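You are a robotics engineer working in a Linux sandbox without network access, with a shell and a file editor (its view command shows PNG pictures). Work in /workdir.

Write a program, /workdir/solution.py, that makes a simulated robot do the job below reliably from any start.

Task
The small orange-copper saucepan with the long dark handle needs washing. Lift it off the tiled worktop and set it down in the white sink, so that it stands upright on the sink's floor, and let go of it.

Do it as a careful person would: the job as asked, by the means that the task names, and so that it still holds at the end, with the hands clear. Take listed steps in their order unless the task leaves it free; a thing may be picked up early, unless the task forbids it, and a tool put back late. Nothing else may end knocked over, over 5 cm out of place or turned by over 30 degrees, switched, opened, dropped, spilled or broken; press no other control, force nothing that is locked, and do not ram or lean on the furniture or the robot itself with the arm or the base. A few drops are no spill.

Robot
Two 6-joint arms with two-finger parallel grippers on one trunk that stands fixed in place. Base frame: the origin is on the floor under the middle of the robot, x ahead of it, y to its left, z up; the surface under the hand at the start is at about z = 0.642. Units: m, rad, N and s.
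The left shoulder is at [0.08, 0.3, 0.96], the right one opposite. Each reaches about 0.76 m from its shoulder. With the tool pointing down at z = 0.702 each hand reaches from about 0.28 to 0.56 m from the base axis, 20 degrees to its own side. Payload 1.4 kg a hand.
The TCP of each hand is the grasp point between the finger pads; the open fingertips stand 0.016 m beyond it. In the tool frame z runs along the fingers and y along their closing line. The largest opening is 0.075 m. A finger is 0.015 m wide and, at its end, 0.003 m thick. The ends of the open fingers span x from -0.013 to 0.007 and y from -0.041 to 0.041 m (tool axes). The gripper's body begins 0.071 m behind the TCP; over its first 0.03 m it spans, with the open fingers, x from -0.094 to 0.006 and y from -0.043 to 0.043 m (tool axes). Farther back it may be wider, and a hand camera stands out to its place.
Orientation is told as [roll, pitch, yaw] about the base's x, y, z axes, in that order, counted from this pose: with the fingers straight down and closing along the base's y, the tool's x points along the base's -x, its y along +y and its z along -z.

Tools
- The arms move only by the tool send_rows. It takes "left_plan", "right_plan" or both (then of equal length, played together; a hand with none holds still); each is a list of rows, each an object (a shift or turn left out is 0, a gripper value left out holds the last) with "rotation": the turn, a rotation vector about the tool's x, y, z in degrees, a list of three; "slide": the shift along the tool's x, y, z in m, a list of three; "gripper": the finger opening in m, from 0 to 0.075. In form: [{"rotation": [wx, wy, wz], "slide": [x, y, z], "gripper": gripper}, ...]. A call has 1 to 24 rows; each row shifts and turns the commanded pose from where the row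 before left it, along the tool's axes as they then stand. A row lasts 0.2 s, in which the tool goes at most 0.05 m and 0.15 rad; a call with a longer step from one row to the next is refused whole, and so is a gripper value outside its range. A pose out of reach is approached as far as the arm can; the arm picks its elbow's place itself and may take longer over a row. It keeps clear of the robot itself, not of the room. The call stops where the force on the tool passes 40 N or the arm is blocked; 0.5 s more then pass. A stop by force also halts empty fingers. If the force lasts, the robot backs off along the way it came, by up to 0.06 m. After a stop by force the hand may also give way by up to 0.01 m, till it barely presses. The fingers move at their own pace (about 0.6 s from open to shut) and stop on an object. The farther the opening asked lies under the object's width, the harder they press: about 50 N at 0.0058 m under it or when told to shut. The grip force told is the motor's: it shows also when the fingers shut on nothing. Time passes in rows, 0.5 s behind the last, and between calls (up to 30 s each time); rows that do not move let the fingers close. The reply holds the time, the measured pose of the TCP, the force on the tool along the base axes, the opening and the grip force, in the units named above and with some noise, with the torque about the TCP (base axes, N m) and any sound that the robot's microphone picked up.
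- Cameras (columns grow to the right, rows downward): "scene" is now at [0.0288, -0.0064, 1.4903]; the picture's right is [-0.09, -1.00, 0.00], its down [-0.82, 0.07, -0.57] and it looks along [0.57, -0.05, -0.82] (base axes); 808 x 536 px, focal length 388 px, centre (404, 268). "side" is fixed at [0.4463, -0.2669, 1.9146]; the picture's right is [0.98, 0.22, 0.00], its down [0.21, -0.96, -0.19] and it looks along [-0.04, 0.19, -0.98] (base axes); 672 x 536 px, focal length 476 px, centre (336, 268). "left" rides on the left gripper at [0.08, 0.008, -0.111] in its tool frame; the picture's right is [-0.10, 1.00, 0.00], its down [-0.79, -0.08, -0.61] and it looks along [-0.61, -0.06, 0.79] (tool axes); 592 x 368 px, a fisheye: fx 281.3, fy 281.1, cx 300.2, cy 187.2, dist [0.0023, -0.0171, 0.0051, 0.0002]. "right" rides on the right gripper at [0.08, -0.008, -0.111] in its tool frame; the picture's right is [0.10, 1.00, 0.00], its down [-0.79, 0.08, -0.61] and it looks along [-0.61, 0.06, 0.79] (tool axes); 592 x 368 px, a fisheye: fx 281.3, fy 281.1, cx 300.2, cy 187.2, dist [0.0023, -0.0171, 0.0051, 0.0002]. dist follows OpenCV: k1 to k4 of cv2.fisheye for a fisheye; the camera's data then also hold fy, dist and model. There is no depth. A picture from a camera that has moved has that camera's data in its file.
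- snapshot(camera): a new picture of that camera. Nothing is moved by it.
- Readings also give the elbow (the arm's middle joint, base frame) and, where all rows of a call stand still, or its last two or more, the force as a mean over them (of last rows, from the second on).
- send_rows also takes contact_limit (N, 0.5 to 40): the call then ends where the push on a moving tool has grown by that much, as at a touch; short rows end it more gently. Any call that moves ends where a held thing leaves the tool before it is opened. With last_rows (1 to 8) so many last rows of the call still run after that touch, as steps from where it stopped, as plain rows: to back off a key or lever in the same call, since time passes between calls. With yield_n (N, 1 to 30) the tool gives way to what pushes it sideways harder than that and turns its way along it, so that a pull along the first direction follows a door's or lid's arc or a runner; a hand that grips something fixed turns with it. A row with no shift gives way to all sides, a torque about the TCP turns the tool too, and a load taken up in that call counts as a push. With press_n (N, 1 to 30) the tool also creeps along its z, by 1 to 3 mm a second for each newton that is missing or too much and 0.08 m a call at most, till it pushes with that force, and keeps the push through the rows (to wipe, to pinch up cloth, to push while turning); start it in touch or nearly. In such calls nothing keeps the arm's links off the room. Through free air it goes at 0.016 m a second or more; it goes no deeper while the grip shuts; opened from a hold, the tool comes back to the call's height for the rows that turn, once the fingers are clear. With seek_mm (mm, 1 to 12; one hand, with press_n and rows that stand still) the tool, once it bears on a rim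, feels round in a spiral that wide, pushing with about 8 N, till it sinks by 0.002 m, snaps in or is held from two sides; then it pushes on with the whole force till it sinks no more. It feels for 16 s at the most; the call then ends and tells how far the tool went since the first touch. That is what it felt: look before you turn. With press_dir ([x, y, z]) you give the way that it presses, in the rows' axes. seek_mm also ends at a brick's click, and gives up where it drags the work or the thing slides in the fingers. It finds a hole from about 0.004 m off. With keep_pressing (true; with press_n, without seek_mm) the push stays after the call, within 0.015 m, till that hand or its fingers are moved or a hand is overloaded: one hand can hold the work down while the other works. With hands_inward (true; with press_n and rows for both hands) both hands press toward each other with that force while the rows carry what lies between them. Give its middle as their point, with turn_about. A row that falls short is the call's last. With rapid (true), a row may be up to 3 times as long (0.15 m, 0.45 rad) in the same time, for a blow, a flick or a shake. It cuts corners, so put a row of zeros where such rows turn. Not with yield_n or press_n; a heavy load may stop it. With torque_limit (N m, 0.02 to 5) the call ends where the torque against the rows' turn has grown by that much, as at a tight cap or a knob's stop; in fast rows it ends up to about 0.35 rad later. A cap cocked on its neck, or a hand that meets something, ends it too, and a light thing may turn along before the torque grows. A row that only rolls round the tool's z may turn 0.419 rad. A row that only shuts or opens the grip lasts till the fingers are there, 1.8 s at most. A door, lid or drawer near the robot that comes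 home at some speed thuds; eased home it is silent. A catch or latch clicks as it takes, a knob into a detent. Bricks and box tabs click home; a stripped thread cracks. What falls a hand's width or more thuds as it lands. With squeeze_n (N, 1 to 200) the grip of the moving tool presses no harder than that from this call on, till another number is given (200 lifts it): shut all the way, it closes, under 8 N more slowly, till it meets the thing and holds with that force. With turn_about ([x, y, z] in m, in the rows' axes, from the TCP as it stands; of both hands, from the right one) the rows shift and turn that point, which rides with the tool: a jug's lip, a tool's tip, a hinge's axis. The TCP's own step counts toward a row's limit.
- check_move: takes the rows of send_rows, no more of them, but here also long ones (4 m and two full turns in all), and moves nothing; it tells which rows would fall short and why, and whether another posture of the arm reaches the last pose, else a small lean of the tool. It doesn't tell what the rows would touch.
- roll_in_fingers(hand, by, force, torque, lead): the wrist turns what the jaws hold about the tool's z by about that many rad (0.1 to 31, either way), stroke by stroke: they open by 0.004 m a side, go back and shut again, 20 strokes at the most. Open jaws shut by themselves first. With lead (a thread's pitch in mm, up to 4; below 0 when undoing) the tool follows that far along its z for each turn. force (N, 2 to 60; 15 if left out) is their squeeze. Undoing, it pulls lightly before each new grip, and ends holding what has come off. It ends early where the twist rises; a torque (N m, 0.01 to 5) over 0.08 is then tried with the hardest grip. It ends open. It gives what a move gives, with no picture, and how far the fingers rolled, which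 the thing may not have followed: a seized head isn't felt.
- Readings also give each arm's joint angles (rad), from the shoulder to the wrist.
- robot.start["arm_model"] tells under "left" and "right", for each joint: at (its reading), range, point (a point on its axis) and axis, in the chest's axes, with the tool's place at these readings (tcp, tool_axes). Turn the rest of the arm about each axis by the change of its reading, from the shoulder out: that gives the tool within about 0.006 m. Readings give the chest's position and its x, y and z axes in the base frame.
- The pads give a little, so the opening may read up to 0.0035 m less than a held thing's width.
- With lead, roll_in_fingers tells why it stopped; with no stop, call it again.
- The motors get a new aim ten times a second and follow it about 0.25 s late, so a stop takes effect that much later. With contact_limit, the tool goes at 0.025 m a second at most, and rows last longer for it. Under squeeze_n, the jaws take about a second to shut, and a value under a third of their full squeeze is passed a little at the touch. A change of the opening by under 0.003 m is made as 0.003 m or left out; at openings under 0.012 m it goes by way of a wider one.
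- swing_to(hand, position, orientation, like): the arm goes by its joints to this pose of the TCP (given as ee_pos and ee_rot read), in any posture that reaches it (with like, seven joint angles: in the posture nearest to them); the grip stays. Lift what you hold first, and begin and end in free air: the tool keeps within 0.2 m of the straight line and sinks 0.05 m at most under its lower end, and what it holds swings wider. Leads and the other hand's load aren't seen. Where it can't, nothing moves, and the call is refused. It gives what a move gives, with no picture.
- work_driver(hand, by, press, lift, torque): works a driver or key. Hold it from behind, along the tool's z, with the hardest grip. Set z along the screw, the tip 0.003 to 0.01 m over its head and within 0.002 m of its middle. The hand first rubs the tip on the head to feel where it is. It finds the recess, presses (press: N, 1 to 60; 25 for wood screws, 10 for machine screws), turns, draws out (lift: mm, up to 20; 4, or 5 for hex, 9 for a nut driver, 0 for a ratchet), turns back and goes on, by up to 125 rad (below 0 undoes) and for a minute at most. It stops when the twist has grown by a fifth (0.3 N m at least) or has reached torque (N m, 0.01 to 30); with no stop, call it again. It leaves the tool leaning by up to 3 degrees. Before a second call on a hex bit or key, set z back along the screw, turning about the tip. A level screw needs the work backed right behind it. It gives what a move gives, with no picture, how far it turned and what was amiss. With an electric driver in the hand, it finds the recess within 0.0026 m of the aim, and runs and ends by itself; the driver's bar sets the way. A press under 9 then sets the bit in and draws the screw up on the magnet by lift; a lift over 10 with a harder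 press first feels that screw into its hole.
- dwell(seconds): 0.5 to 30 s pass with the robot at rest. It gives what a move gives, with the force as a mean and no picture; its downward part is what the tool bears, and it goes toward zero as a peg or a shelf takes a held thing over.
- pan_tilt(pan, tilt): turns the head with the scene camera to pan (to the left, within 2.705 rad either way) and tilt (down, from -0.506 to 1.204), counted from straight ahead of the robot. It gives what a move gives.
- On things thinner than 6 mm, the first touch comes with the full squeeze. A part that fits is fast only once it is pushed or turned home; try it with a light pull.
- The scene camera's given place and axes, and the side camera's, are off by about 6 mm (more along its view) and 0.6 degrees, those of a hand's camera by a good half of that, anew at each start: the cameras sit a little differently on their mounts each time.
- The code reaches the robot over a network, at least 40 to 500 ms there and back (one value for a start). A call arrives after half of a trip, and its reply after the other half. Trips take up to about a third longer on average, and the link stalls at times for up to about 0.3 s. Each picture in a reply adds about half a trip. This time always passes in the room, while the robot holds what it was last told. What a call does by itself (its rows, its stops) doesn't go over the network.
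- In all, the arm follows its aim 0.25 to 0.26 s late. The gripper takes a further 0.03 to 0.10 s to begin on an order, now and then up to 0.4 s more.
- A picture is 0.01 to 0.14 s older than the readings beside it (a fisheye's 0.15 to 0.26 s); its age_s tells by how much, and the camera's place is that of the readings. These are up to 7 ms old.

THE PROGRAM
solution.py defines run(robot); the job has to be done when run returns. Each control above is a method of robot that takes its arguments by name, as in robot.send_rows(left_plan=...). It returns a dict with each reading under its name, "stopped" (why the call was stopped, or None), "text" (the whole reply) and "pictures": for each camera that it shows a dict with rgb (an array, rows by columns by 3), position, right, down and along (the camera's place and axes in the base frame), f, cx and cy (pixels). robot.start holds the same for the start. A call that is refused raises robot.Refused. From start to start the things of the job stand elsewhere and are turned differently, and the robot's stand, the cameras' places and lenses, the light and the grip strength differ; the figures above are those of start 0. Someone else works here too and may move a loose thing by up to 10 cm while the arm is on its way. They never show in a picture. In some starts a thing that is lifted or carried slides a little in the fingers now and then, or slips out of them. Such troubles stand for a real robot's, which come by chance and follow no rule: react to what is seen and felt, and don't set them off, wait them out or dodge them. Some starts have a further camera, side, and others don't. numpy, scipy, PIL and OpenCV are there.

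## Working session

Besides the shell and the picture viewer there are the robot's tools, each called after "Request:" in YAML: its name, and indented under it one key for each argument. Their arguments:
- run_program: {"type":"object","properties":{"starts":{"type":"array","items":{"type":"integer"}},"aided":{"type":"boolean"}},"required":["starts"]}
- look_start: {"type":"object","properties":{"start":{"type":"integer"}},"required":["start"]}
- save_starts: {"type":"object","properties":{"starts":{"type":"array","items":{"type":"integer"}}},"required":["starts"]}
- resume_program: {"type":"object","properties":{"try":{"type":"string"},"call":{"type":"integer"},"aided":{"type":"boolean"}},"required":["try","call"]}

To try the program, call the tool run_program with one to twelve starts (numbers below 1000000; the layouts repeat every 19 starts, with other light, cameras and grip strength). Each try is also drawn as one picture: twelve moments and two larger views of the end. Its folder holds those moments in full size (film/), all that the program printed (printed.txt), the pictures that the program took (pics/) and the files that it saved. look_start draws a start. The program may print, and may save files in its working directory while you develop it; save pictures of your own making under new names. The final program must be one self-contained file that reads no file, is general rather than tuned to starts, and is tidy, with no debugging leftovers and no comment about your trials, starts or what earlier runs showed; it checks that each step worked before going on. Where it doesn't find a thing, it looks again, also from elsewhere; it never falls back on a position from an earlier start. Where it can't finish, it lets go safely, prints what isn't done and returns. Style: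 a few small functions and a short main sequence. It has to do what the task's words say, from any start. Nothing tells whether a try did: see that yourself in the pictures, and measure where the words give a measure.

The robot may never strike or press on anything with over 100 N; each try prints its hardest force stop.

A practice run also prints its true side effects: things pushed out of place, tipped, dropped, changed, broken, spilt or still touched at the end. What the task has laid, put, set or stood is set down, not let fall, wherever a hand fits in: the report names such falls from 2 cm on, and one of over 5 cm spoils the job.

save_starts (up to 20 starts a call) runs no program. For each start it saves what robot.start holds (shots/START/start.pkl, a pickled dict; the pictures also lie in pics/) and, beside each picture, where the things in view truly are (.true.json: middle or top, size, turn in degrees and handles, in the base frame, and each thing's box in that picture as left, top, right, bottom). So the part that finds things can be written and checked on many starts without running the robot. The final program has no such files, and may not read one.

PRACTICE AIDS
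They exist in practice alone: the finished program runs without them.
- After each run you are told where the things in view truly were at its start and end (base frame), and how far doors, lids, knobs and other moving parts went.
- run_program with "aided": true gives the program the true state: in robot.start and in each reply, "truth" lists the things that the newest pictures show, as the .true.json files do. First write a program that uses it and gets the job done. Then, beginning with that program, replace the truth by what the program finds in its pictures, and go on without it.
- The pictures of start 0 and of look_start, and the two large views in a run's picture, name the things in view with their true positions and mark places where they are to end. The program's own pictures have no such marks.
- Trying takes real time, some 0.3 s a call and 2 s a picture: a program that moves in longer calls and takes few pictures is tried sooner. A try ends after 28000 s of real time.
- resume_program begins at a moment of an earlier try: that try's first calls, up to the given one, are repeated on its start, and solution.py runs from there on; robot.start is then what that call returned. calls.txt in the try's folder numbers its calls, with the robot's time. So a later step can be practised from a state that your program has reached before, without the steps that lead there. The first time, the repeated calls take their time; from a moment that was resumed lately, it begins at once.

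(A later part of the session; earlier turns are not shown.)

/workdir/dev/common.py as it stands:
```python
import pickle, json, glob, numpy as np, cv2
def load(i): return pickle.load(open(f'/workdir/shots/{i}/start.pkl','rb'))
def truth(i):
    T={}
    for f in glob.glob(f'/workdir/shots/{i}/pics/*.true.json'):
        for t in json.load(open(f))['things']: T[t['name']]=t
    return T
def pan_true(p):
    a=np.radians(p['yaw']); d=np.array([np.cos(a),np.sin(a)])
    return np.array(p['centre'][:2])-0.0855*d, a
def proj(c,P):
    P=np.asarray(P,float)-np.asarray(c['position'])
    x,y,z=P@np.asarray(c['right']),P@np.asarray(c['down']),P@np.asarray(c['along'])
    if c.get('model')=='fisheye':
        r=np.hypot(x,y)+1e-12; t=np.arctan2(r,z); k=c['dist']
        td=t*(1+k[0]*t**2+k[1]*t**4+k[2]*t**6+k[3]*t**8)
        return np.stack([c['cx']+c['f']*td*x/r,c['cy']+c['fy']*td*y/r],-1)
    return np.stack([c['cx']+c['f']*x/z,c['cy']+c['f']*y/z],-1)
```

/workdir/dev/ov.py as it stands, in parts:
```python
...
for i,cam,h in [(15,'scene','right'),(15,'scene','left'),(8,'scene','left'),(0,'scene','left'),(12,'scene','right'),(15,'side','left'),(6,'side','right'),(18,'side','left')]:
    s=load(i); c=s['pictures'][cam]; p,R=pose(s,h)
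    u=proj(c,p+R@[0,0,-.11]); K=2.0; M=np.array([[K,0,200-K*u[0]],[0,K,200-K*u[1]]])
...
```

View /tmp/m1.png

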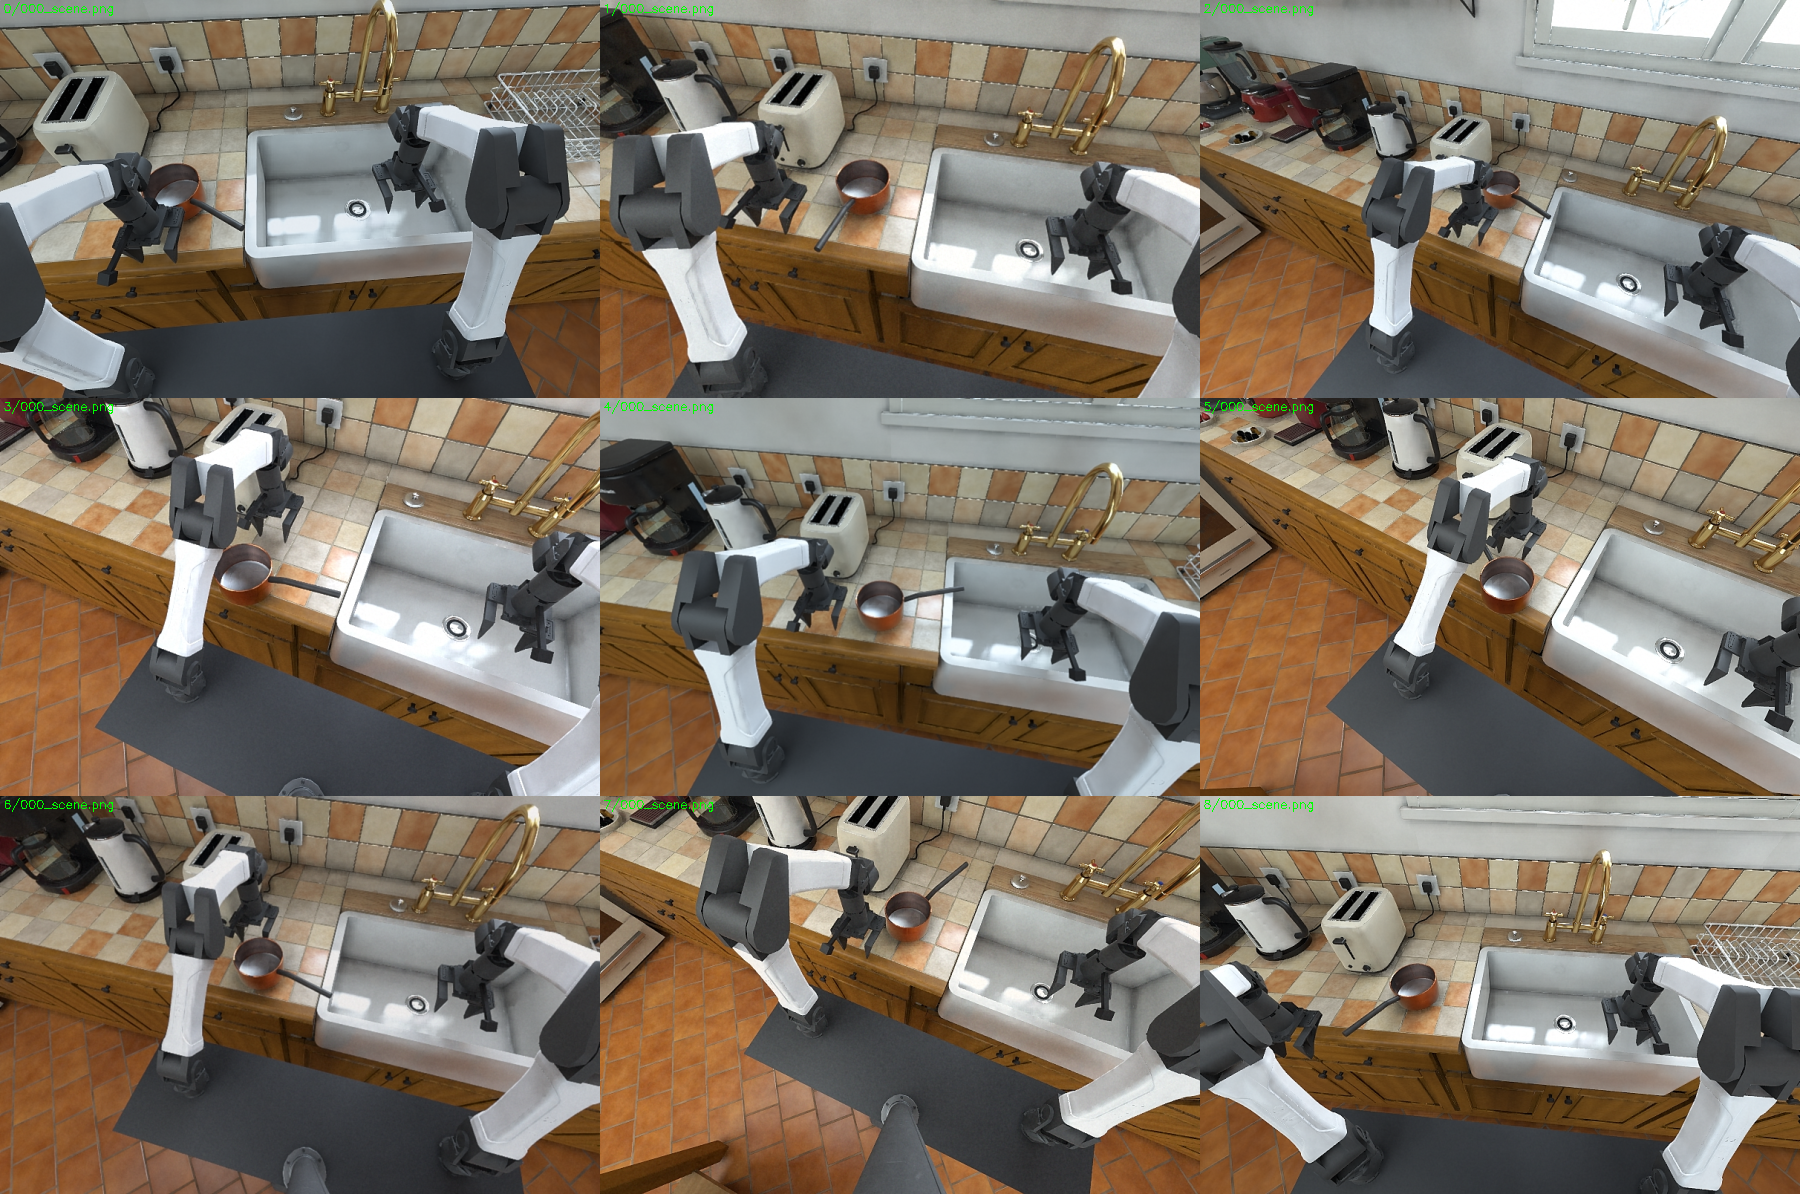

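```bash
cd /workdir; cut -c1-210 runs/006_start3/log.txt | sed -n 1,75p
```

```text
  t2.4 l aim [0.495 0.299 1.02  0.    0.45 ] err [ 2  1 -4] [0 1 0] sag [-2 -1  4] [ 0 -1  0] Fz -0.7 gap 0.075 0.1  
  t4.6 l aim [ 0.33   0.299  1.06  -0.003  0.5  ] err [3 0 2] [0 0 0] sag [-3  0 -2] [0 0 0] Fz 3.7 gap 0.075 0.1  
  t7.9 l aim [0.17  0.546 1.06  1.15  0.5  ] err [ 1 -4  0] [0 0 0] sag [-1  4  0] [0 0 0] Fz -2.2 gap 0.075 0.0  
   PAN scene [0.341 0.302] -92.0 tilt 0 [0.338, 0.217, 0.915] [[0.335, 0.123, 0.952]]
  t12.5 l aim [0.32  0.372 1.06  0.271 0.5  ] err [ 1  5 -1] [0 0 0] sag [-1 -5  1] [0 0 0] Fz -1.2 gap 0.075 0.0  
  t14.6 l aim [ 0.327  0.374  1.007 -0.175  0.436] err [0 4 4] [ 0 -1  0] sag [ 0 -4 -4] [0 1 0] Fz 2.6 gap 0.075 0.0  
   PAN left [0.341 0.302] -92.0 tilt 0 [0.338, 0.217, 0.915] [[0.335, 0.123, 0.952]]
  t17.5 l aim [ 0.353  0.369  0.912 -0.175  0.436] err [1 5 4] [ 0 -1  0] sag [-1 -5 -4] [0 1 0] Fz 2.4 gap 0.075 0.1  
  t18.8 l aim [ 0.352  0.364  0.908 -0.175  0.436] err [1 4 4] [ 0 -1  0] sag [-1 -4 -4] [0 1 0] Fz 1.9 gap 0.075 0.0  
  t20.8 l aim [ 0.352  0.364  0.908 -0.175  0.436] err [1 7 3] [-1  0  1] sag [-1 -7 -3] [ 1  0 -1] Fz 1.4 gap 0.0032 52.9  
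  t22.5 l aim [ 0.353  0.369  0.932 -0.175  0.436] err [-12   9 -13] [-1  3  1] sag [12 -9 13] [ 1 -3 -1] Fz -8.5 gap 0.0032 53.0  
  t24.7 l aim [ 0.353  0.369  0.952 -0.175  0.436] err [ 9 -2 13] [ 1 -3 -1] sag [ 2 -7  1] [ 0 -1  0] Fz -1.0 gap 0.0 33.7 stopped in row 5 (left hand): the held thing left the tool; the commanded pose is now 
RES TROUBLE 25 0.052 the left arm stopped: stopped in row 5 (left hand): the held thing left the tool; the commanded pose is now the measured one
   PAN left [0.338 0.314] -82.0 tilt 0 [0.35, 0.229, 0.915] [[0.362, 0.135, 0.952]]
  t27.1 l aim [ 0.362  0.367  0.965 -0.157  0.485] err [0 0 0] [1 0 0] sag [0 0 0] [0 0 0] Fz 0.2 gap 0.075 0.1  
  t28.7 l aim [ 0.362  0.367  1.02  -0.157  0.485] err [-1  0 -4] [0 0 0] sag [1 0 4] [0 0 0] Fz -4.1 gap 0.075 0.1  
  t30.6 l aim [0.324 0.359 1.06  0.22  0.5  ] err [ 2  1 -4] [0 1 0] sag [-2 -1  4] [ 0 -1  0] Fz -1.7 gap 0.075 0.2  
  t33.4 l aim [0.17  0.546 1.06  1.15  0.5  ] err [ 0 -3 -1] [0 0 0] sag [0 3 1] [0 0 0] Fz -4.0 gap 0.075 0.1  
   PAN scene [0.338 0.314] -82.0 tilt 0 [0.35, 0.229, 0.915] [[0.362, 0.135, 0.952]]
  t36.7 l aim [0.317 0.383 1.06  0.313 0.5  ] err [1 3 0] [0 0 0] sag [-1 -3  0] [0 0 0] Fz -3.0 gap 0.075 0.0  
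  t38.8 l aim [ 0.324  0.385  0.995 -0.175  0.436] err [0 3 3] [-1  0  0] sag [ 0 -3 -3] [1 0 0] Fz -0.4 gap 0.075 0.1  
   PAN left [0.338 0.314] -82.0 tilt 0 [0.35, 0.229, 0.915] [[0.362, 0.135, 0.952]]
  t41.7 l aim [ 0.35   0.381  0.9   -0.175  0.436] err [1 5 6] [ 0 -1  0] sag [-1 -5 -6] [0 1 0] Fz 1.8 gap 0.075 0.1  
  t43.0 l aim [ 0.349  0.376  0.894 -0.175  0.436] err [0 4 5] [0 0 0] sag [ 0 -4 -5] [0 0 0] Fz 1.8 gap 0.075 0.1  
  t44.8 l aim [ 0.349  0.376  0.894 -0.175  0.436] err [0 6 2] [-1  0  1] sag [ 0 -6 -2] [ 1  0 -1] Fz 0.3 gap 0.004 52.5  
  t46.6 l aim [ 0.35   0.381  0.92  -0.175  0.436] err [-12   9 -14] [-2  4  1] sag [12 -9 14] [ 2 -4 -1] Fz -9.6 gap 0.004 53.6  
  t48.6 l aim [ 0.35   0.381  0.94  -0.175  0.436] err [-2  8 -5] [-1  2  0] sag [ 14 -15  20] [ 3 -5 -1] Fz -7.5 gap 0.004 53.1  
  t49.9 l aim [ 0.35   0.381  0.94  -0.175  0.436] err [0 1 2] [0 0 0] sag [ 13 -16  19] [ 3 -5 -1] Fz -7.1 gap 0.004 52.8  
   PAN left [0.335 0.32 ] -86.0 tilt 5 [0.341, 0.235, 0.973] [[0.349, 0.144, 1.016]]
  t53.6 l aim [ 0.46   0.227  0.94  -0.175  0.436] err [-16  49  20] [ 2 -5 -1] sag [ 28 -66  -1] [1 0 0] Fz 0.2 gap 0.0 40.7 stopped in row 10 (left hand): the held thing left the tool; the commanded pose is n
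RES TROUBLE 25 0.04 the left arm stopped: stopped in row 10 (left hand): the held thing left the tool; the commanded pose is now the measured one
   PAN left [0.368 0.196] 16.0 tilt 0 [0.45, 0.22, 0.915] [[0.541, 0.246, 0.952]]
  t56.0 l aim [ 0.444  0.276  0.96  -0.149  0.53 ] err [0 0 0] [3 0 0] sag [0 0 0] [0 0 0] Fz 0.5 gap 0.075 0.1  
  t57.9 l aim [ 0.444  0.276  1.02  -0.149  0.53 ] err [ 0  0 -7] [0 1 0] sag [0 0 7] [ 0 -1  0] Fz -3.3 gap 0.075 0.1  
  t59.9 l aim [ 0.329  0.283  1.06  -0.062  0.5  ] err [4 0 0] [0 0 0] sag [-4  0  0] [0 0 0] Fz 4.0 gap 0.075 0.1  
  t63.2 l aim [0.17  0.546 1.06  1.15  0.5  ] err [ 0 -2 -1] [0 0 0] sag [0 2 1] [0 0 0] Fz -0.1 gap 0.075 0.1  
   PAN scene [0.368 0.196] 16.0 tilt 0 [0.45, 0.22, 0.915] [[0.541, 0.246, 0.952]]
  t67.2 l aim [ 0.329  0.273  1.06  -0.101  0.5  ] err [3 2 0] [0 0 0] sag [-3 -2  0] [0 0 0] Fz -0.1 gap 0.075 0.1  
  t68.8 l aim [ 0.323  0.273  1.007 -0.175  0.785] err [0 2 2] [0 0 0] sag [ 0 -2 -2] [0 0 0] Fz 3.2 gap 0.075 0.0  
   PAN left [0.368 0.196] 16.0 tilt 0 [0.45, 0.22, 0.915] [[0.541, 0.246, 0.952]]
  t72.0 l aim [ 0.38   0.263  0.912 -0.175  0.785] err [1 3 6] [0 0 0] sag [-1 -3 -6] [0 0 0] Fz 2.4 gap 0.075 0.0  
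  t73.2 l aim [ 0.379  0.261  0.906 -0.175  0.785] err [1 2 5] [0 0 0] sag [-1 -2 -5] [0 0 0] Fz 1.6 gap 0.075 0.1  
  t75.1 l aim [ 0.379  0.261  0.906 -0.175  0.785] err [4 2 6] [ 0 -1  1] sag [-4 -2 -6] [ 0  1 -1] Fz 3.7 gap 0.0068 53.2  
  t76.7 l aim [ 0.38   0.263  0.932 -0.175  0.785] err [-11   4 -17] [0 3 1] sag [11 -4 17] [ 0 -3 -1] Fz -8.7 gap 0.0063 52.5  
  t78.6 l aim [ 0.38   0.263  0.952 -0.175  0.785] err [-20   8 -21] [-1  6  0] sag [ 29 -11  38] [  1 -10  -1] Fz -12.2 gap 0.0063 53.3  
  t80.2 l aim [ 0.38   0.263  0.952 -0.175  0.785] err [-7  5 -5] [-1  2  0] sag [ 32 -15  47] [  2 -11  -1] Fz -10.3 gap 0.0063 52.9  
   PAN left [0.353 0.203] 11.0 tilt 2 [0.437, 0.219, 0.947] [[0.53, 0.238, 0.981]]
  t83.0 l aim [ 0.46   0.227  0.952 -0.175  0.785] err [-1  2  1] [0 0 1] sag [ 32 -17  47] [  2 -11  -2] Fz -8.1 gap 0.0063 53.2  
  t84.7 l aim [ 0.46   0.267  0.952 -0.175  0.785] err [ 3 -2  1] [ 0 -1 -1] sag [ 30 -15  47] [  2 -11  -1] Fz -9.5 gap 0.0063 52.9  
   PAN left [0.443 0.201] 12.0 tilt 2 [0.527, 0.219, 0.957] [[0.62, 0.239, 0.994]]
RES lean 45 h 0.052 side 1 turn -26 z 0.911 0.912 gap 0.0068 0.0063 0.0063 52.9 tilt 2 2 dz handle 0.0 sag [  2. -11.  -1.]
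  t87.0 l aim [ 0.46   0.267  0.92  -0.175  0.785] err [-1 -2  6] [0 0 0] sag [ 31 -13  40] [  2 -10  -1] Fz -4.4 gap 0.0063 52.7  
  t89.5 l aim [ 0.46   0.267  0.912 -0.175  0.785] err [-10   1   0] [0 2 1] sag [10 -1  0] [ 0 -2 -1] Fz 2.2 gap 0.0063 53.3  
  t91.7 l aim [ 0.46   0.267  0.912 -0.175  0.785] err [-1  2  4] [0 0 0] sag [ 1 -2 -4] [0 0 0] Fz 0.5 gap 0.075 0.1  
  t94.4 l aim [ 0.404  0.277  1.007 -0.175  0.785] err [ 0  1 -5] [0 0 0] sag [ 0 -1  5] [0 0 0] Fz -4.0 gap 0.075 0.1  
   PAN left [0.429 0.204] 9.0 tilt 0 [0.513, 0.217, 0.915] [[0.607, 0.232, 0.952]]
  t96.2 l aim [ 0.384  0.28   0.995 -0.175  0.785] err [1 1 2] [0 0 0] sag [-1 -1 -2] [0 0 0] Fz 1.3 gap 0.075 0.1  
   PAN left [0.429 0.204] 9.0 tilt 0 [0.513, 0.217, 0.915] [[0.607, 0.232, 0.952]]
  t99.3 l aim [ 0.44   0.271  0.9   -0.175  0.785] err [1 4 5] [0 0 1] sag [-1 -4 -5] [ 0  0 -1] Fz 1.7 gap 0.075 0.0  
  t100.6 l aim [ 0.439  0.266  0.895 -0.175  0.785] err [2 3 5] [0 0 0] sag [-2 -3 -5] [0 0 0] Fz 1.4 gap 0.075 0.1  
  t102.4 l aim [ 0.439  0.266  0.895 -0.175  0.785] err [3 4 5] [ 0 -1  0] sag [-3 -4 -5] [0 1 0] Fz 2.4 gap 0.0072 52.6  
  t104.1 l aim [ 0.44   0.271  0.92  -0.175  0.785] err [-10   5 -18] [0 3 1] sag [10 -5 18] [ 0 -3 -1] Fz -7.1 gap 0.007 53.2  
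  t105.9 l aim [ 0.44   0.271  0.94  -0.175  0.785] err [-10   0  -1] [ 0  2 -1] sag [19 -4 20] [ 0 -5  0] Fz -4.8 gap 0.0027 52.7  
  t107.2 l aim [ 0.44   0.271  0.94  -0.175  0.785] err [-4  1 -2] [0 1 0] sag [23 -5 22] [ 0 -6  0] Fz -2.8 gap 0.0027 52.8  
   PAN left [0.415 0.209] 1.0 tilt 4 [0.5, 0.21, 0.914] [[0.597, 0.212, 0.943]]
  t109.3 l aim [ 0.46   0.227  0.94  -0.175  0.785] err [2 9 0] [-1 -1  1] sag [ 21 -14  22] [ 1 -6 -2] Fz -3.8 gap 0.0027 53.3  
  t110.8 l aim [ 0.46   0.267  0.94  -0.175  0.785] err [ 1 -8 -3] [ 1  0 -1] sag [20 -5 25] [ 1 -6 -1] Fz -5.0 gap 0.0027 53.2  
   PAN left [0.44  0.195] 1.0 tilt 4 [0.525, 0.196, 0.914] [[0.621, 0.199, 0.944]]
RES lean 45 h 0.04 side 1 turn -19 z 0.8995 0.8998 gap 0.0072 0.0027 0.0027 53.2 tilt 4 4 dz handle -0.007 sag [ 0. -6. -0.]
  t113.1 l aim [ 0.46   0.267  0.908 -0.175  0.785] err [11 -4 26] [ 1 -4  0] sag [ 9 -1 -1] [ 0 -2 -1] Fz 4.6 gap 0.0027 53.0  
  t115.0 l aim [ 0.46   0.267  0.9   -0.175  0.785] err [13 -4 32] [ 1 -5  1] sag [-13   4 -32] [-1  5 -1] Fz 11.3 gap 0.0027 52.7  
  t117.0 l aim [ 0.46   0.267  0.9   -0.175  0.785] err [2 0 7] [ 0 -1  0] sag [-2  0 -7] [0 1 0] Fz 1.2 gap 0.0747 0.0  
  t119.7 l aim [ 0.404  0.277  0.995 -0.175  0.785] err [ 0  1 -3] [0 0 0] sag [ 0 -1  3] [0 0 0] Fz -2.1 gap 0.0747 0.0  
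   PAN left [0.453 0.2  ] -1.0 tilt 0 [0.538, 0.199, 0.915] [[0.633, 0.198, 0.952]]
  t121.9 l aim [ 0.425  0.274  1.    -0.175  0.611] err [0 2 2] [0 0 0] sag [ 0 -2 -2] [0 0 0] Fz -4.6 gap 0.0747 0.2  
```

```bash
cd /workdir; cut -c1-200 runs/005_start3/printed.txt | sed -n 1,70p; head -30 runs/005_start3/calls.txt | cut -c1-200
```

```text
  t2.3 l aim [0.495 0.299 1.02  0.    0.45 ] err [ 2 -1 -5] [0 1 0] sag [-2  1  5] [ 0 -1  0] Fz 4.2 gap 0.075 0.1  
  t4.6 l aim [ 0.33   0.299  1.06  -0.003  0.5  ] err [ 3 -1  1] [ 0 -1  0] sag [-3  1 -1] [0 1 0] Fz 3.2 gap 0.075 0.1  
  t8.0 l aim [0.17  0.546 1.06  1.15  0.5  ] err [ 1 -3  0] [0 0 0] sag [-1  3  0] [0 0 0] Fz -1.6 gap 0.075 0.0  
  t10.4 r aim [ 0.399 -0.3    1.02   0.011  0.45 ] err [-1  1 -4] [0 1 0] sag [ 1 -1  4] [ 0 -1  0] Fz -3.2 gap 0.075 0.1  
  t12.0 r aim [ 3.30e-01 -3.00e-01  1.06e+00  1.00e-03  5.00e-01] err [3 0 2] [0 0 0] sag [-3  0 -2] [0 0 0] Fz 1.4 gap 0.075 0.1  
  t15.4 r aim [ 0.17  -0.546  1.06  -1.15   0.5  ] err [ 2 -2  0] [0 0 0] sag [-2  2  0] [0 0 0] Fz -2.0 gap 0.075 0.0  
   PAN scene [0.341 0.302] -92.0 tilt 0 [0.338, 0.217, 0.915] [[0.335, 0.123, 0.952]]
PLAN 0.033 right 1 [ 52. 168.] [ 0.568 -0.12  -1.676] 0.642
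  t34.6 r aim [ 0.151 -0.046  1.06   1.225  0.5  ] err [2 2 2] [0 0 1] sag [-2 -2 -2] [ 0  0 -1] Fz -2.5 gap 0.075 0.1  
  t37.8 r aim [0.257 0.248 1.007 1.326 0.908] err [ 5 -1  8] [1 0 0] sag [-5  1 -8] [-1  0  0] Fz 1.1 gap 0.075 0.1  
   PAN right [0.341 0.302] -92.0 tilt 0 [0.338, 0.217, 0.915] [[0.335, 0.123, 0.952]]
  t41.0 r aim [0.275 0.319 0.912 1.326 0.908] err [6 2 9] [ 0 -1  0] sag [-6 -2 -9] [0 1 0] Fz -2.3 gap 0.075 0.0  
  t42.2 r aim [0.269 0.317 0.903 1.326 0.908] err [11  6 17] [ 1 -2  0] sag [-11  -6 -17] [-1  2  0] Fz 3.8 gap 0.075 0.0  
   PAN right [0.341 0.302] -92.0 tilt 0 [0.338, 0.217, 0.915] [[0.335, 0.123, 0.952]]
  t44.6 r aim [0.269 0.317 0.903 1.326 0.908] err [ 9  9 21] [ 1 -3  0] sag [ -9  -9 -21] [-1  3  0] Fz 4.0 gap 0.0099 52.9  
  t46.4 r aim [0.271 0.302 0.935 1.326 0.908] err [ -1   4 -11] [-1  0  0] sag [ 1 -4 11] [1 0 0] Fz -1.6 gap 0.0086 53.0  
  t48.3 r aim [0.267 0.285 0.957 1.326 0.908] err [ -4  -9 -33] [-1  5  1] sag [ 5  5 44] [ 2 -6 -1] Fz -4.9 gap 0.0078 52.1  
  t50.5 r aim [0.267 0.285 0.957 1.326 0.908] err [ 5  1 42] [ 2 -5 -1] sag [-2  0  2] [ 0 -1 -1] Fz 0.5 gap 0.0 31.2 stopped in row 4 (right hand): the held thing left the tool; the commanded pose is
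TROUBLE the right arm stopped: stopped in row 4 (right hand): the held thing left the tool; the commanded pose is now the measured one
   PAN scene [0.331 0.237] -109.0 tilt 0 [0.303, 0.156, 0.915] [[0.273, 0.066, 0.952]]
   PAN right [0.331 0.237] -109.0 tilt 0 [0.303, 0.156, 0.915] [[0.273, 0.066, 0.952]]
  t53.4 r aim [0.272 0.286 0.999 1.347 0.988] err [0 0 0] [3 0 0] sag [0 0 0] [0 0 0] Fz -1.1 gap 0.0747 0.0  
  t54.9 r aim [0.272 0.286 1.02  1.347 0.988] err [-3  0  3] [ 0 -1  0] sag [ 3  0 -3] [0 1 0] Fz -2.8 gap 0.0747 0.0  
  t58.3 r aim [ 0.152 -0.046  1.06   1.224  0.5  ] err [0 4 1] [0 0 0] sag [ 0 -4 -1] [0 0 0] Fz 3.5 gap 0.0747 0.0  
  t63.8 r aim [ 0.17  -0.546  1.06  -1.15   0.5  ] err [ 2 -2  1] [0 0 0] sag [-2  2 -1] [0 0 0] Fz 0.5 gap 0.0747 0.1  
   PAN scene [0.331 0.237] -109.0 tilt 0 [0.303, 0.156, 0.915] [[0.273, 0.066, 0.952]]
PLAN 0.039 right 1 [ 45. 168.] [ 0.548 -0.12  -1.676] 0.642
  t70.1 r aim [ 0.149 -0.045  1.06   1.234  0.5  ] err [1 4 2] [0 0 1] sag [-1 -4 -2] [ 0  0 -1] Fz 0.1 gap 0.0747 0.1  
  t73.2 r aim [0.243 0.223 1.007 1.03  0.785] err [ 3 -1  7] [0 0 0] sag [-3  1 -7] [0 0 0] Fz -4.3 gap 0.0747 0.1  
   PAN right [0.331 0.237] -109.0 tilt 0 [0.303, 0.156, 0.915] [[0.273, 0.066, 0.952]]
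  t76.3 r aim [0.273 0.272 0.912 1.03  0.785] err [0 1 8] [0 0 1] sag [ 0 -1 -8] [ 0  0 -1] Fz -1.4 gap 0.0747 0.1  
  t77.6 r aim [0.273 0.271 0.904 1.03  0.785] err [ 1  4 13] [ 0 -1  1] sag [ -1  -4 -13] [ 0  1 -1] Fz 0.8 gap 0.0747 0.1  
   PAN right [0.331 0.237] -109.0 tilt 0 [0.303, 0.156, 0.915] [[0.273, 0.066, 0.952]]
  t80.0 r aim [0.273 0.271 0.904 1.03  0.785] err [ 0  8 15] [-1 -2  0] sag [  0  -8 -15] [1 2 0] Fz 2.4 gap 0.0067 53.4  
  t81.6 r aim [0.266 0.26  0.935 1.03  0.785] err [  0   9 -16] [-1  0  1] sag [ 0 -9 16] [ 1  0 -1] Fz -3.6 gap 0.0067 53.5  
  t83.8 r aim [0.259 0.249 0.957 1.03  0.785] err [-1 -5 13] [0 0 0] sag [ 1 -4  2] [ 0  0 -1] Fz -1.4 gap 0.0 40.7 stopped in row 5 (right hand): the held thing left the tool; the commanded pose is n
TROUBLE the right arm stopped: stopped in row 5 (right hand): the held thing left the tool; the commanded pose is now the measured one
   PAN scene [0.227 0.201] -106.0 tilt 38 [0.203, 0.119, 0.857] [[0.155, 0.03, 0.867]]
   PAN right [0.227 0.201] -106.0 tilt 38 [0.203, 0.119, 0.857] [[0.155, 0.03, 0.867]]
  t86.8 r aim [0.257 0.244 0.97  1.031 0.785] err [0 0 0] [0 0 0] sag [0 0 0] [0 0 0] Fz -0.5 gap 0.075 0.1  
  t88.6 r aim [0.257 0.244 1.02  1.031 0.785] err [0 0 3] [0 0 0] sag [ 0  0 -3] [0 0 0] Fz -4.9 gap 0.075 0.2  
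  t91.9 r aim [ 0.152 -0.046  1.06   1.223  0.5  ] err [1 2 1] [ 0 -1  0] sag [-1 -2 -1] [0 1 0] Fz 2.5 gap 0.075 0.0  
  t97.3 r aim [ 0.17  -0.546  1.06  -1.15   0.5  ] err [ 3 -2 -2] [ 0  0 -1] sag [-3  2  2] [0 0 1] Fz 0.7 gap 0.075 0.0  
   PAN scene [0.227 0.201] -106.0 tilt 39 [0.203, 0.119, 0.857] [[0.155, 0.03, 0.867]]
PLAN 0.045 right 1 [ 35. 168.] [ 0.568 -0.12  -1.676] 0.642
  t104.0 r aim [ 0.107 -0.034  1.06   1.396  0.5  ] err [34 -5  1] [4 0 6] sag [-34   5  -1] [-4  0 -6] Fz -1.6 gap 0.075 0.0  
  t105.0 r aim [ 0.107 -0.034  1.06   1.396  0.5  ] err [6 1 2] [1 0 1] sag [-6 -1 -2] [-1  0 -1] Fz 2.4 gap 0.075 0.2  
  t107.8 r aim [0.148 0.198 1.007 1.082 0.611] err [7 1 5] [0 0 0] sag [-7 -1 -5] [0 0 0] Fz -5.3 gap 0.075 0.0  
   PAN right [0.227 0.201] -106.0 tilt 39 [0.203, 0.119, 0.857] [[0.155, 0.03, 0.867]]
  t110.8 r aim [0.167 0.233 0.912 1.082 0.611] err [ 5  2 10] [ 0 -1  1] sag [ -5  -2 -10] [ 0  1 -1] Fz 1.0 gap 0.075 0.0  
  t112.1 r aim [0.162 0.231 0.902 1.082 0.611] err [7 1 6] [1 0 1] sag [-7 -1 -6] [-1  0 -1] Fz 2.5 gap 0.075 0.0  
   PAN right [0.227 0.201] -106.0 tilt 39 [0.203, 0.119, 0.857] [[0.155, 0.03, 0.867]]
  t114.6 r aim [0.162 0.231 0.902 1.082 0.611] err [7 2 5] [1 0 1] sag [-7 -2 -5] [-1  0 -1] Fz 0.8 gap 0.0 41.1  
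  t116.3 r aim [0.162 0.225 0.935 1.082 0.611] err [ 6  0 -7] [1 1 0] sag [-6  0  7] [-1 -1  0] Fz -3.6 gap 0.0 40.3  
  t117.9 r aim [0.158 0.216 0.957 1.082 0.611] err [2 1 1] [0 0 0] sag [-8 -1  6] [-1 -1  0] Fz -1.4 gap 0.0 40.5  
  t119.3 r aim [0.158 0.216 0.957 1.082 0.611] err [0 1 3] [0 0 0] sag [-8 -3  4] [-1 -1  0] Fz 1.7 gap 0.0 40.7  
   PAN right [0.227 0.201] -106.0 tilt 39 [0.203, 0.119, 0.857] [[0.155, 0.03, 0.867]]
  t122.5 r aim [0.273 0.17  0.957 1.126 0.611] err [-3 -2  1] [0 0 1] sag [-4 -1  2] [-1  0 -1] Fz 1.8 gap 0.0 40.5  
  t125.1 r aim [0.373 0.098 0.957 1.169 0.611] err [ 0 -2  0] [0 0 0] sag [-4  0  3] [-1  0 -1] Fz -2.1 gap 0.0 40.6  
  t127.5 r aim [0.451 0.006 0.957 1.213 0.611] err [-2 -2  7] [ 0 -1  0] sag [-3  2 -5] [-1  0 -1] Fz -1.6 gap 0.0 40.7  
  t130.0 r aim [ 0.503 -0.099  0.957  1.257  0.611] err [-2  0  1] [0 0 0] sag [-1  1 -6] [-1  0 -1] Fz -0.9 gap 0.0 41.3  
   PAN right [0.227 0.201] -106.0 tilt 39 [0.203, 0.119, 0.857] [[0.155, 0.03, 0.867]]
   PAN scene [0.227 0.201] -106.0 tilt 39 [0.203, 0.119, 0.857] [[0.155, 0.03, 0.867]]
  t133.7 r aim [ 0.503 -0.099  0.823  1.257  0.611] err [5 2 3] [0 0 0] sag [-6 -1 -9] [-1  0  0] Fz 0.8 gap 0.0 40.9  
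  t135.9 r aim [ 0.503 -0.099  0.729  1.257  0.611] err [1 0 0] [0 0 0] sag [-6 -1 -9] [-1  0  0] Fz 2.7 gap 0.0 40.5  
  t137.8 r aim [ 0.503 -0.099  0.697  1.257  0.611] err [ 0 -1 -1] [0 0 0] sag [-6  0 -8] [-1  0  0] Fz 1.6 gap 0.0 40.9  
   PAN right [0.227 0.201] -106.0 tilt 39 [0.203, 0.119, 0.857] [[0.155, 0.03, 0.867]]
  t139.5 r aim [ 0.503 -0.099  0.689  1.257  0.611] err [3 0 6] [0 0 0] sag [-3  0 -6] [0 0 0] Fz 3.0 gap 0.0 40.8  
   PAN right [0.227 0.201] -106.0 tilt 39 [0.203, 0.119, 0.857] [[0.155, 0.03, 0.867]]
   PAN right [0.227 0.201] -106.0 tilt 39 [0.203, 0.119, 0.857] [[0.155, 0.03, 0.867]]
1 2.3 s send_rows
2 4.6 s send_rows
3 8.0 s send_rows
4 10.4 s send_rows
5 12.0 s send_rows
6 15.4 s send_rows
7 17.0 s pan_tilt
8 28.4 s snapshot
9 34.6 s send_rows
10 37.8 s send_rows
11 38.2 s snapshot
12 41.0 s send_rows
13 42.2 s send_rows
14 42.5 s snapshot
15 44.6 s send_rows
16 46.4 s send_rows
17 48.3 s send_rows
18 50.5 s send_rows
19 50.9 s snapshot
20 51.4 s snapshot
21 53.4 s send_rows
22 54.9 s send_rows
23 58.3 s send_rows
24 63.8 s send_rows
25 64.1 s snapshot
26 70.1 s send_rows
27 73.2 s send_rows
28 73.5 s snapshot
29 76.3 s send_rows
30 77.6 s send_rows
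```

```bash
cd /workdir; grep -n "PAN\|PLAN\|TROUBLE" runs/005_start2/printed.txt | cut -c1-150 | head -30; cat dev/tplan.py; python3 - <<'E'
import sys; sys.path.insert(0,'dev')
from common import *
s=load(3); print(s.keys()); print({k:(v if k!='rgb' else v.shape) for k,v in s['pictures']['scene'].items()}); print({k:(v if k!='rgb' else v.shape) for k,v in s['pictures']['left'].items()})
print(json.dumps(truth(3),indent=0)[:2500].replace('\n',' '))
E
```

```text
7:   PAN scene [0.634 0.289] -120.0 tilt 0 [0.591, 0.215, 0.915] [[0.544, 0.133, 0.952]]
8:PLAN 0.039 left 1 [ 45. 168.] [ 0.428  0.165 -2.094] 0.86
11:   PAN left [0.679 0.329] -120.0 tilt 0 [0.636, 0.255, 0.915] [[0.588, 0.173, 0.952]]
12:TROUBLE moved
13:   PAN scene [0.679 0.329] -120.0 tilt 0 [0.636, 0.255, 0.915] [[0.588, 0.173, 0.952]]
14:   PAN left [0.679 0.329] -120.0 tilt 0 [0.636, 0.255, 0.915] [[0.588, 0.173, 0.952]]
18:   PAN scene [0.679 0.329] -120.0 tilt 0 [0.636, 0.255, 0.915] [[0.588, 0.173, 0.952]]
19:PLAN 0.024 left 1 [  52. -180.] [ 0.428  0.165 -2.513] 0.86
22:   PAN left [0.679 0.329] -120.0 tilt 0 [0.636, 0.255, 0.915] [[0.588, 0.173, 0.952]]
25:   PAN left [0.679 0.329] -120.0 tilt 0 [0.636, 0.255, 0.915] [[0.588, 0.173, 0.952]]
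30:   PAN left [0.648 0.295] -122.0 tilt 6 [0.603, 0.222, 0.935] [[0.553, 0.138, 0.962]]
33:   PAN left [0.395 0.149] -144.0 tilt 8 [0.326, 0.099, 0.958] [[0.246, 0.041, 0.981]]
34:   PAN scene [0.395 0.149] -144.0 tilt 8 [0.326, 0.099, 0.958] [[0.246, 0.041, 0.981]]
36:   PAN left [0.416 0.167] -144.0 tilt 7 [0.347, 0.117, 0.917] [[0.266, 0.06, 0.941]]
38:   PAN left [0.414 0.168] -144.0 tilt 7 [0.345, 0.118, 0.913] [[0.265, 0.061, 0.938]]
39:   PAN left [0.414 0.168] -144.0 tilt 7 [0.345, 0.118, 0.913] [[0.265, 0.061, 0.938]]
41:   PAN left [0.418 0.173] -143.0 tilt 0 [0.35, 0.122, 0.915] [[0.274, 0.066, 0.952]]
43:   PAN left [0.418 0.173] -143.0 tilt 0 [0.35, 0.122, 0.915] [[0.274, 0.066, 0.952]]
46:   PAN scene [0.418 0.173] -143.0 tilt 0 [0.35, 0.122, 0.915] [[0.274, 0.066, 0.952]]
47:PLAN 0.037 right -1 [  45. -168.] [ 0.578 -0.4    1.466] 0.642
50:   PAN right [0.418 0.173] -143.0 tilt 0 [0.35, 0.122, 0.915] [[0.274, 0.066, 0.952]]
53:   PAN right [0.418 0.173] -143.0 tilt 0 [0.35, 0.122, 0.915] [[0.274, 0.066, 0.952]]
58:   PAN right [0.404 0.13 ] -144.0 tilt 4 [0.335, 0.08, 0.916] [[0.257, 0.023, 0.947]]
63:   PAN right [ 0.576 -0.414] 84.0 tilt 14 [0.585, -0.329, 0.929] [[0.595, -0.228, 0.941]]
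64:   PAN scene [ 0.576 -0.414] 84.0 tilt 14 [0.585, -0.329, 0.929] [[0.595, -0.228, 0.941]]
68:   PAN right [ 0.584 -0.408] 83.0 tilt 13 [0.594, -0.323, 0.692] [[0.604, -0.223, 0.707]]
70:   PAN right [ 0.584 -0.408] 83.0 tilt 12 [0.594, -0.323, 0.692] [[0.604, -0.224, 0.707]]
71:   PAN right [ 0.584 -0.408] 83.0 tilt 12 [0.594, -0.323, 0.692] [[0.604, -0.224, 0.707]]
73:   PAN right [ 0.579 -0.423] 74.0 tilt 0 [0.603, -0.341, 0.697] [[0.628, -0.25, 0.734]]
75:   PAN right [ 0.579 -0.423] 74.0 tilt 0 [0.603, -0.341, 0.697] [[0.628, -0.25, 0.734]]
from common import *; import time; from pl import *
def fmt(p,sink): return 'None' if p is None else '%s m=%.3f side %d lean %d rel %d goal %s %d'%(p.grip.hand,p.margin,p.grip.side,np.degrees(p.grip.lean).round(),np.degrees(p.grip.turn).round(),to_local(sink,p.goal)[:2].round(2),np.degrees(p.goal[2]).round())
if __name__=='__main__':
  PL={}
  for i in range(19):
    T=truth(i); b,a=pan_true(T['small copper saucepan']); pan=np.r_[b,a]; sink=np.r_[T['kitchen sink inside']['top'][:2],0]
    t=time.time()
    if tuple(sink) not in PL: PL[tuple(sink)]=Planner(sink); print('   ',sink,(PL[tuple(sink)].corner[1]*1000).astype(int))
    P=PL[tuple(sink)]; p=P.choose(pan)
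    print(i,sink[:2],pan.round(2),'|',fmt(p,sink),'->',p and p.floor>.8 and fmt(P.choose(p.goal),sink),round(time.time()-t,1))
dict_keys(['stopped', 'text', 'time_s', 'left_ee_pos', 'left_ee_rot', 'left_contact_force', 'left_moment', 'left_finger_gap', 'left_gripper_force', 'left_joint angles', 'left_elbow', 'right_ee_pos', 'right_ee_rot', 'right_contact_force', 'right_moment', 'right_finger_gap', 'right_gripper_force', 'right_joint angles', 'right_elbow', 'chest position', 'chest axes', 'head pan, tilt', 'pictures', 'arm_model'])
{'position': array([0.0188, 0.0259, 1.4846]), 'right': array([ 0.3709, -0.9287,  0.    ]), 'down': array([-0.8034, -0.3209, -0.5016]), 'along': array([ 0.4658,  0.186 , -0.8651]), 'f': 383.4, 'cx': 404.0, 'cy': 268.0, 'age_s': 0.089, 'rgb': (536, 808, 3)}
{'position': array([0.4147, 0.3058, 0.9963]), 'right': array([0.0965, 0.9953, 0.0027]), 'down': array([ 0.7897, -0.0782,  0.6084]), 'along': array([ 0.6058, -0.0566, -0.7936]), 'f': 281.3, 'cx': 300.2, 'cy': 187.2, 'fy': 281.1, 'dist': array([ 0.0023, -0.0171,  0.0051,  0.0002]), 'model': 'fisheye', 'age_s': 0.203, 'rgb': (368, 592, 3)}
{ "small copper saucepan": { "name": "small copper saucepan", "centre": [ 0.338, 0.217, 0.915 ], "size": [ 0.311, 0.14, 0.111 ], "yaw": -92.0, "tilt": 0, "foot_top_z": [ 0.86, 0.971 ], "handles": [ [ 0.335, 0.123, 0.952 ] ], "box": [ 0, -91, 542, 72 ] }, "kitchen sink inside": { "name": "kitchen sink inside", "top": [ 0.518, -0.3, 0.642 ], "size": [ 0.648, 0.376 ], "yaw": -90.0 }, "toaster browning dial": { "name": "toaster browning dial", "centre": [ 0.542, 0.42, 0.898 ], "handles": [ [ 0.541, 0.42, 0.898 ] ], "moves": "turns", "axis": [ 1.0, 0.0, 0.0 ], "pivot": [ 0.548, 0.42, 0.898 ], "now": 100.0, "shut_open": [ 0.0, 250.0 ], "box": [ 476, 223, 516, 266 ] },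 "toaster cancel button": { "name": "toaster cancel button", "centre": [ 0.545, 0.48, 0.898 ], "handles": [ [ 0.544, 0.48, 0.898 ] ], "moves": "slides", "axis": [ 1.0, 0.0, 0.0 ], "now": -0.0, "shut_open": [ 0.0, 0.002 ], "box": [ 547, 228, 564, 248 ] }, "odds and ends drawer": { "name": "odds and ends drawer", "centre": [ 0.473, 0.389, 0.68 ], "handles": [ [ 0.289, 0.389, 0.701 ] ], "moves": "slides", "axis": [ -1.0, 0.0, 0.0 ], "now": 0.0, "shut_open": [ 0.0, 0.328 ] }, "toaster lever": { "name": "toaster lever", "centre": [ 0.651, 0.45, 0.986 ], "handles": [ [ 0.532, 0.45, 1.023 ] ], "moves": "slides", "axis": [ 0.0, 0.0, -1.0 ], "now": -0.0, "shut_open": [ 0.0, 0.076 ] }, "toaster": { "name": "toaster", "centre": [ 0.682, 0.45, 0.955 ], "size": [ 0.17, 0.27, 0.19 ], "yaw": -90.0, "tilt": 0, "foot_top_z": [ 0.86, 1.05 ], "box": [ 354, 204, 615, 498 ] }, "toaster cord": { "name": "toaster cord", "centre": [ 0.866, 0.326, 0.879 ], "corners": [ [ 0.934, 0.296, 0.898 ], [ 0.934, 0.302, 0.948 ], [ 0.745, 0.35, 0.875 ], [ 0.745, 0.35, 0.875 ] ], "top_z": 0.955 }, "second tap spout": { "name": "second tap spout", "centre": [ 0.717, -0.3, 1.142 ], "handles": [ [ 0.605, -0.3, 1.106 ] ], "moves": "turns", "axis": [ 0.0, 0.0, 1.0 ], "pivot": [ 0.795, -0.3, 0.962 ], "now": 0.0, "shut_open": [ 0.0, 60.0 ], "box": [ 1, 307, 63, 394 ] }, "second hot tap": { "name": "second hot tap", "centre": [ 0.795, -0.21, 0.976 ], "handles": [ [ 0.795, -0.21, 0.98 ] ], "moves": "turns", "axis": [ 0.0, 0.0, 1.0 ], "pivot": [ 0.795, -0.21, 0.956 ], "now": 0.0, "shut_open": [ 0.0, 85.0 ], "box": [ 35, 325, 66, 358 ] }, "second cold tap": { "name": "second cold tap", "centre": [ 0.795, -0.39, 0.976 ], "handles": [ [ 0.795, -0.39, 0.98 ] ], "moves": "turns", "axis": [ 0.0, 0.0, 1.0 ], "pivot": [ 0.795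, -0.39, 0.956 ], "now": 0.0,
```

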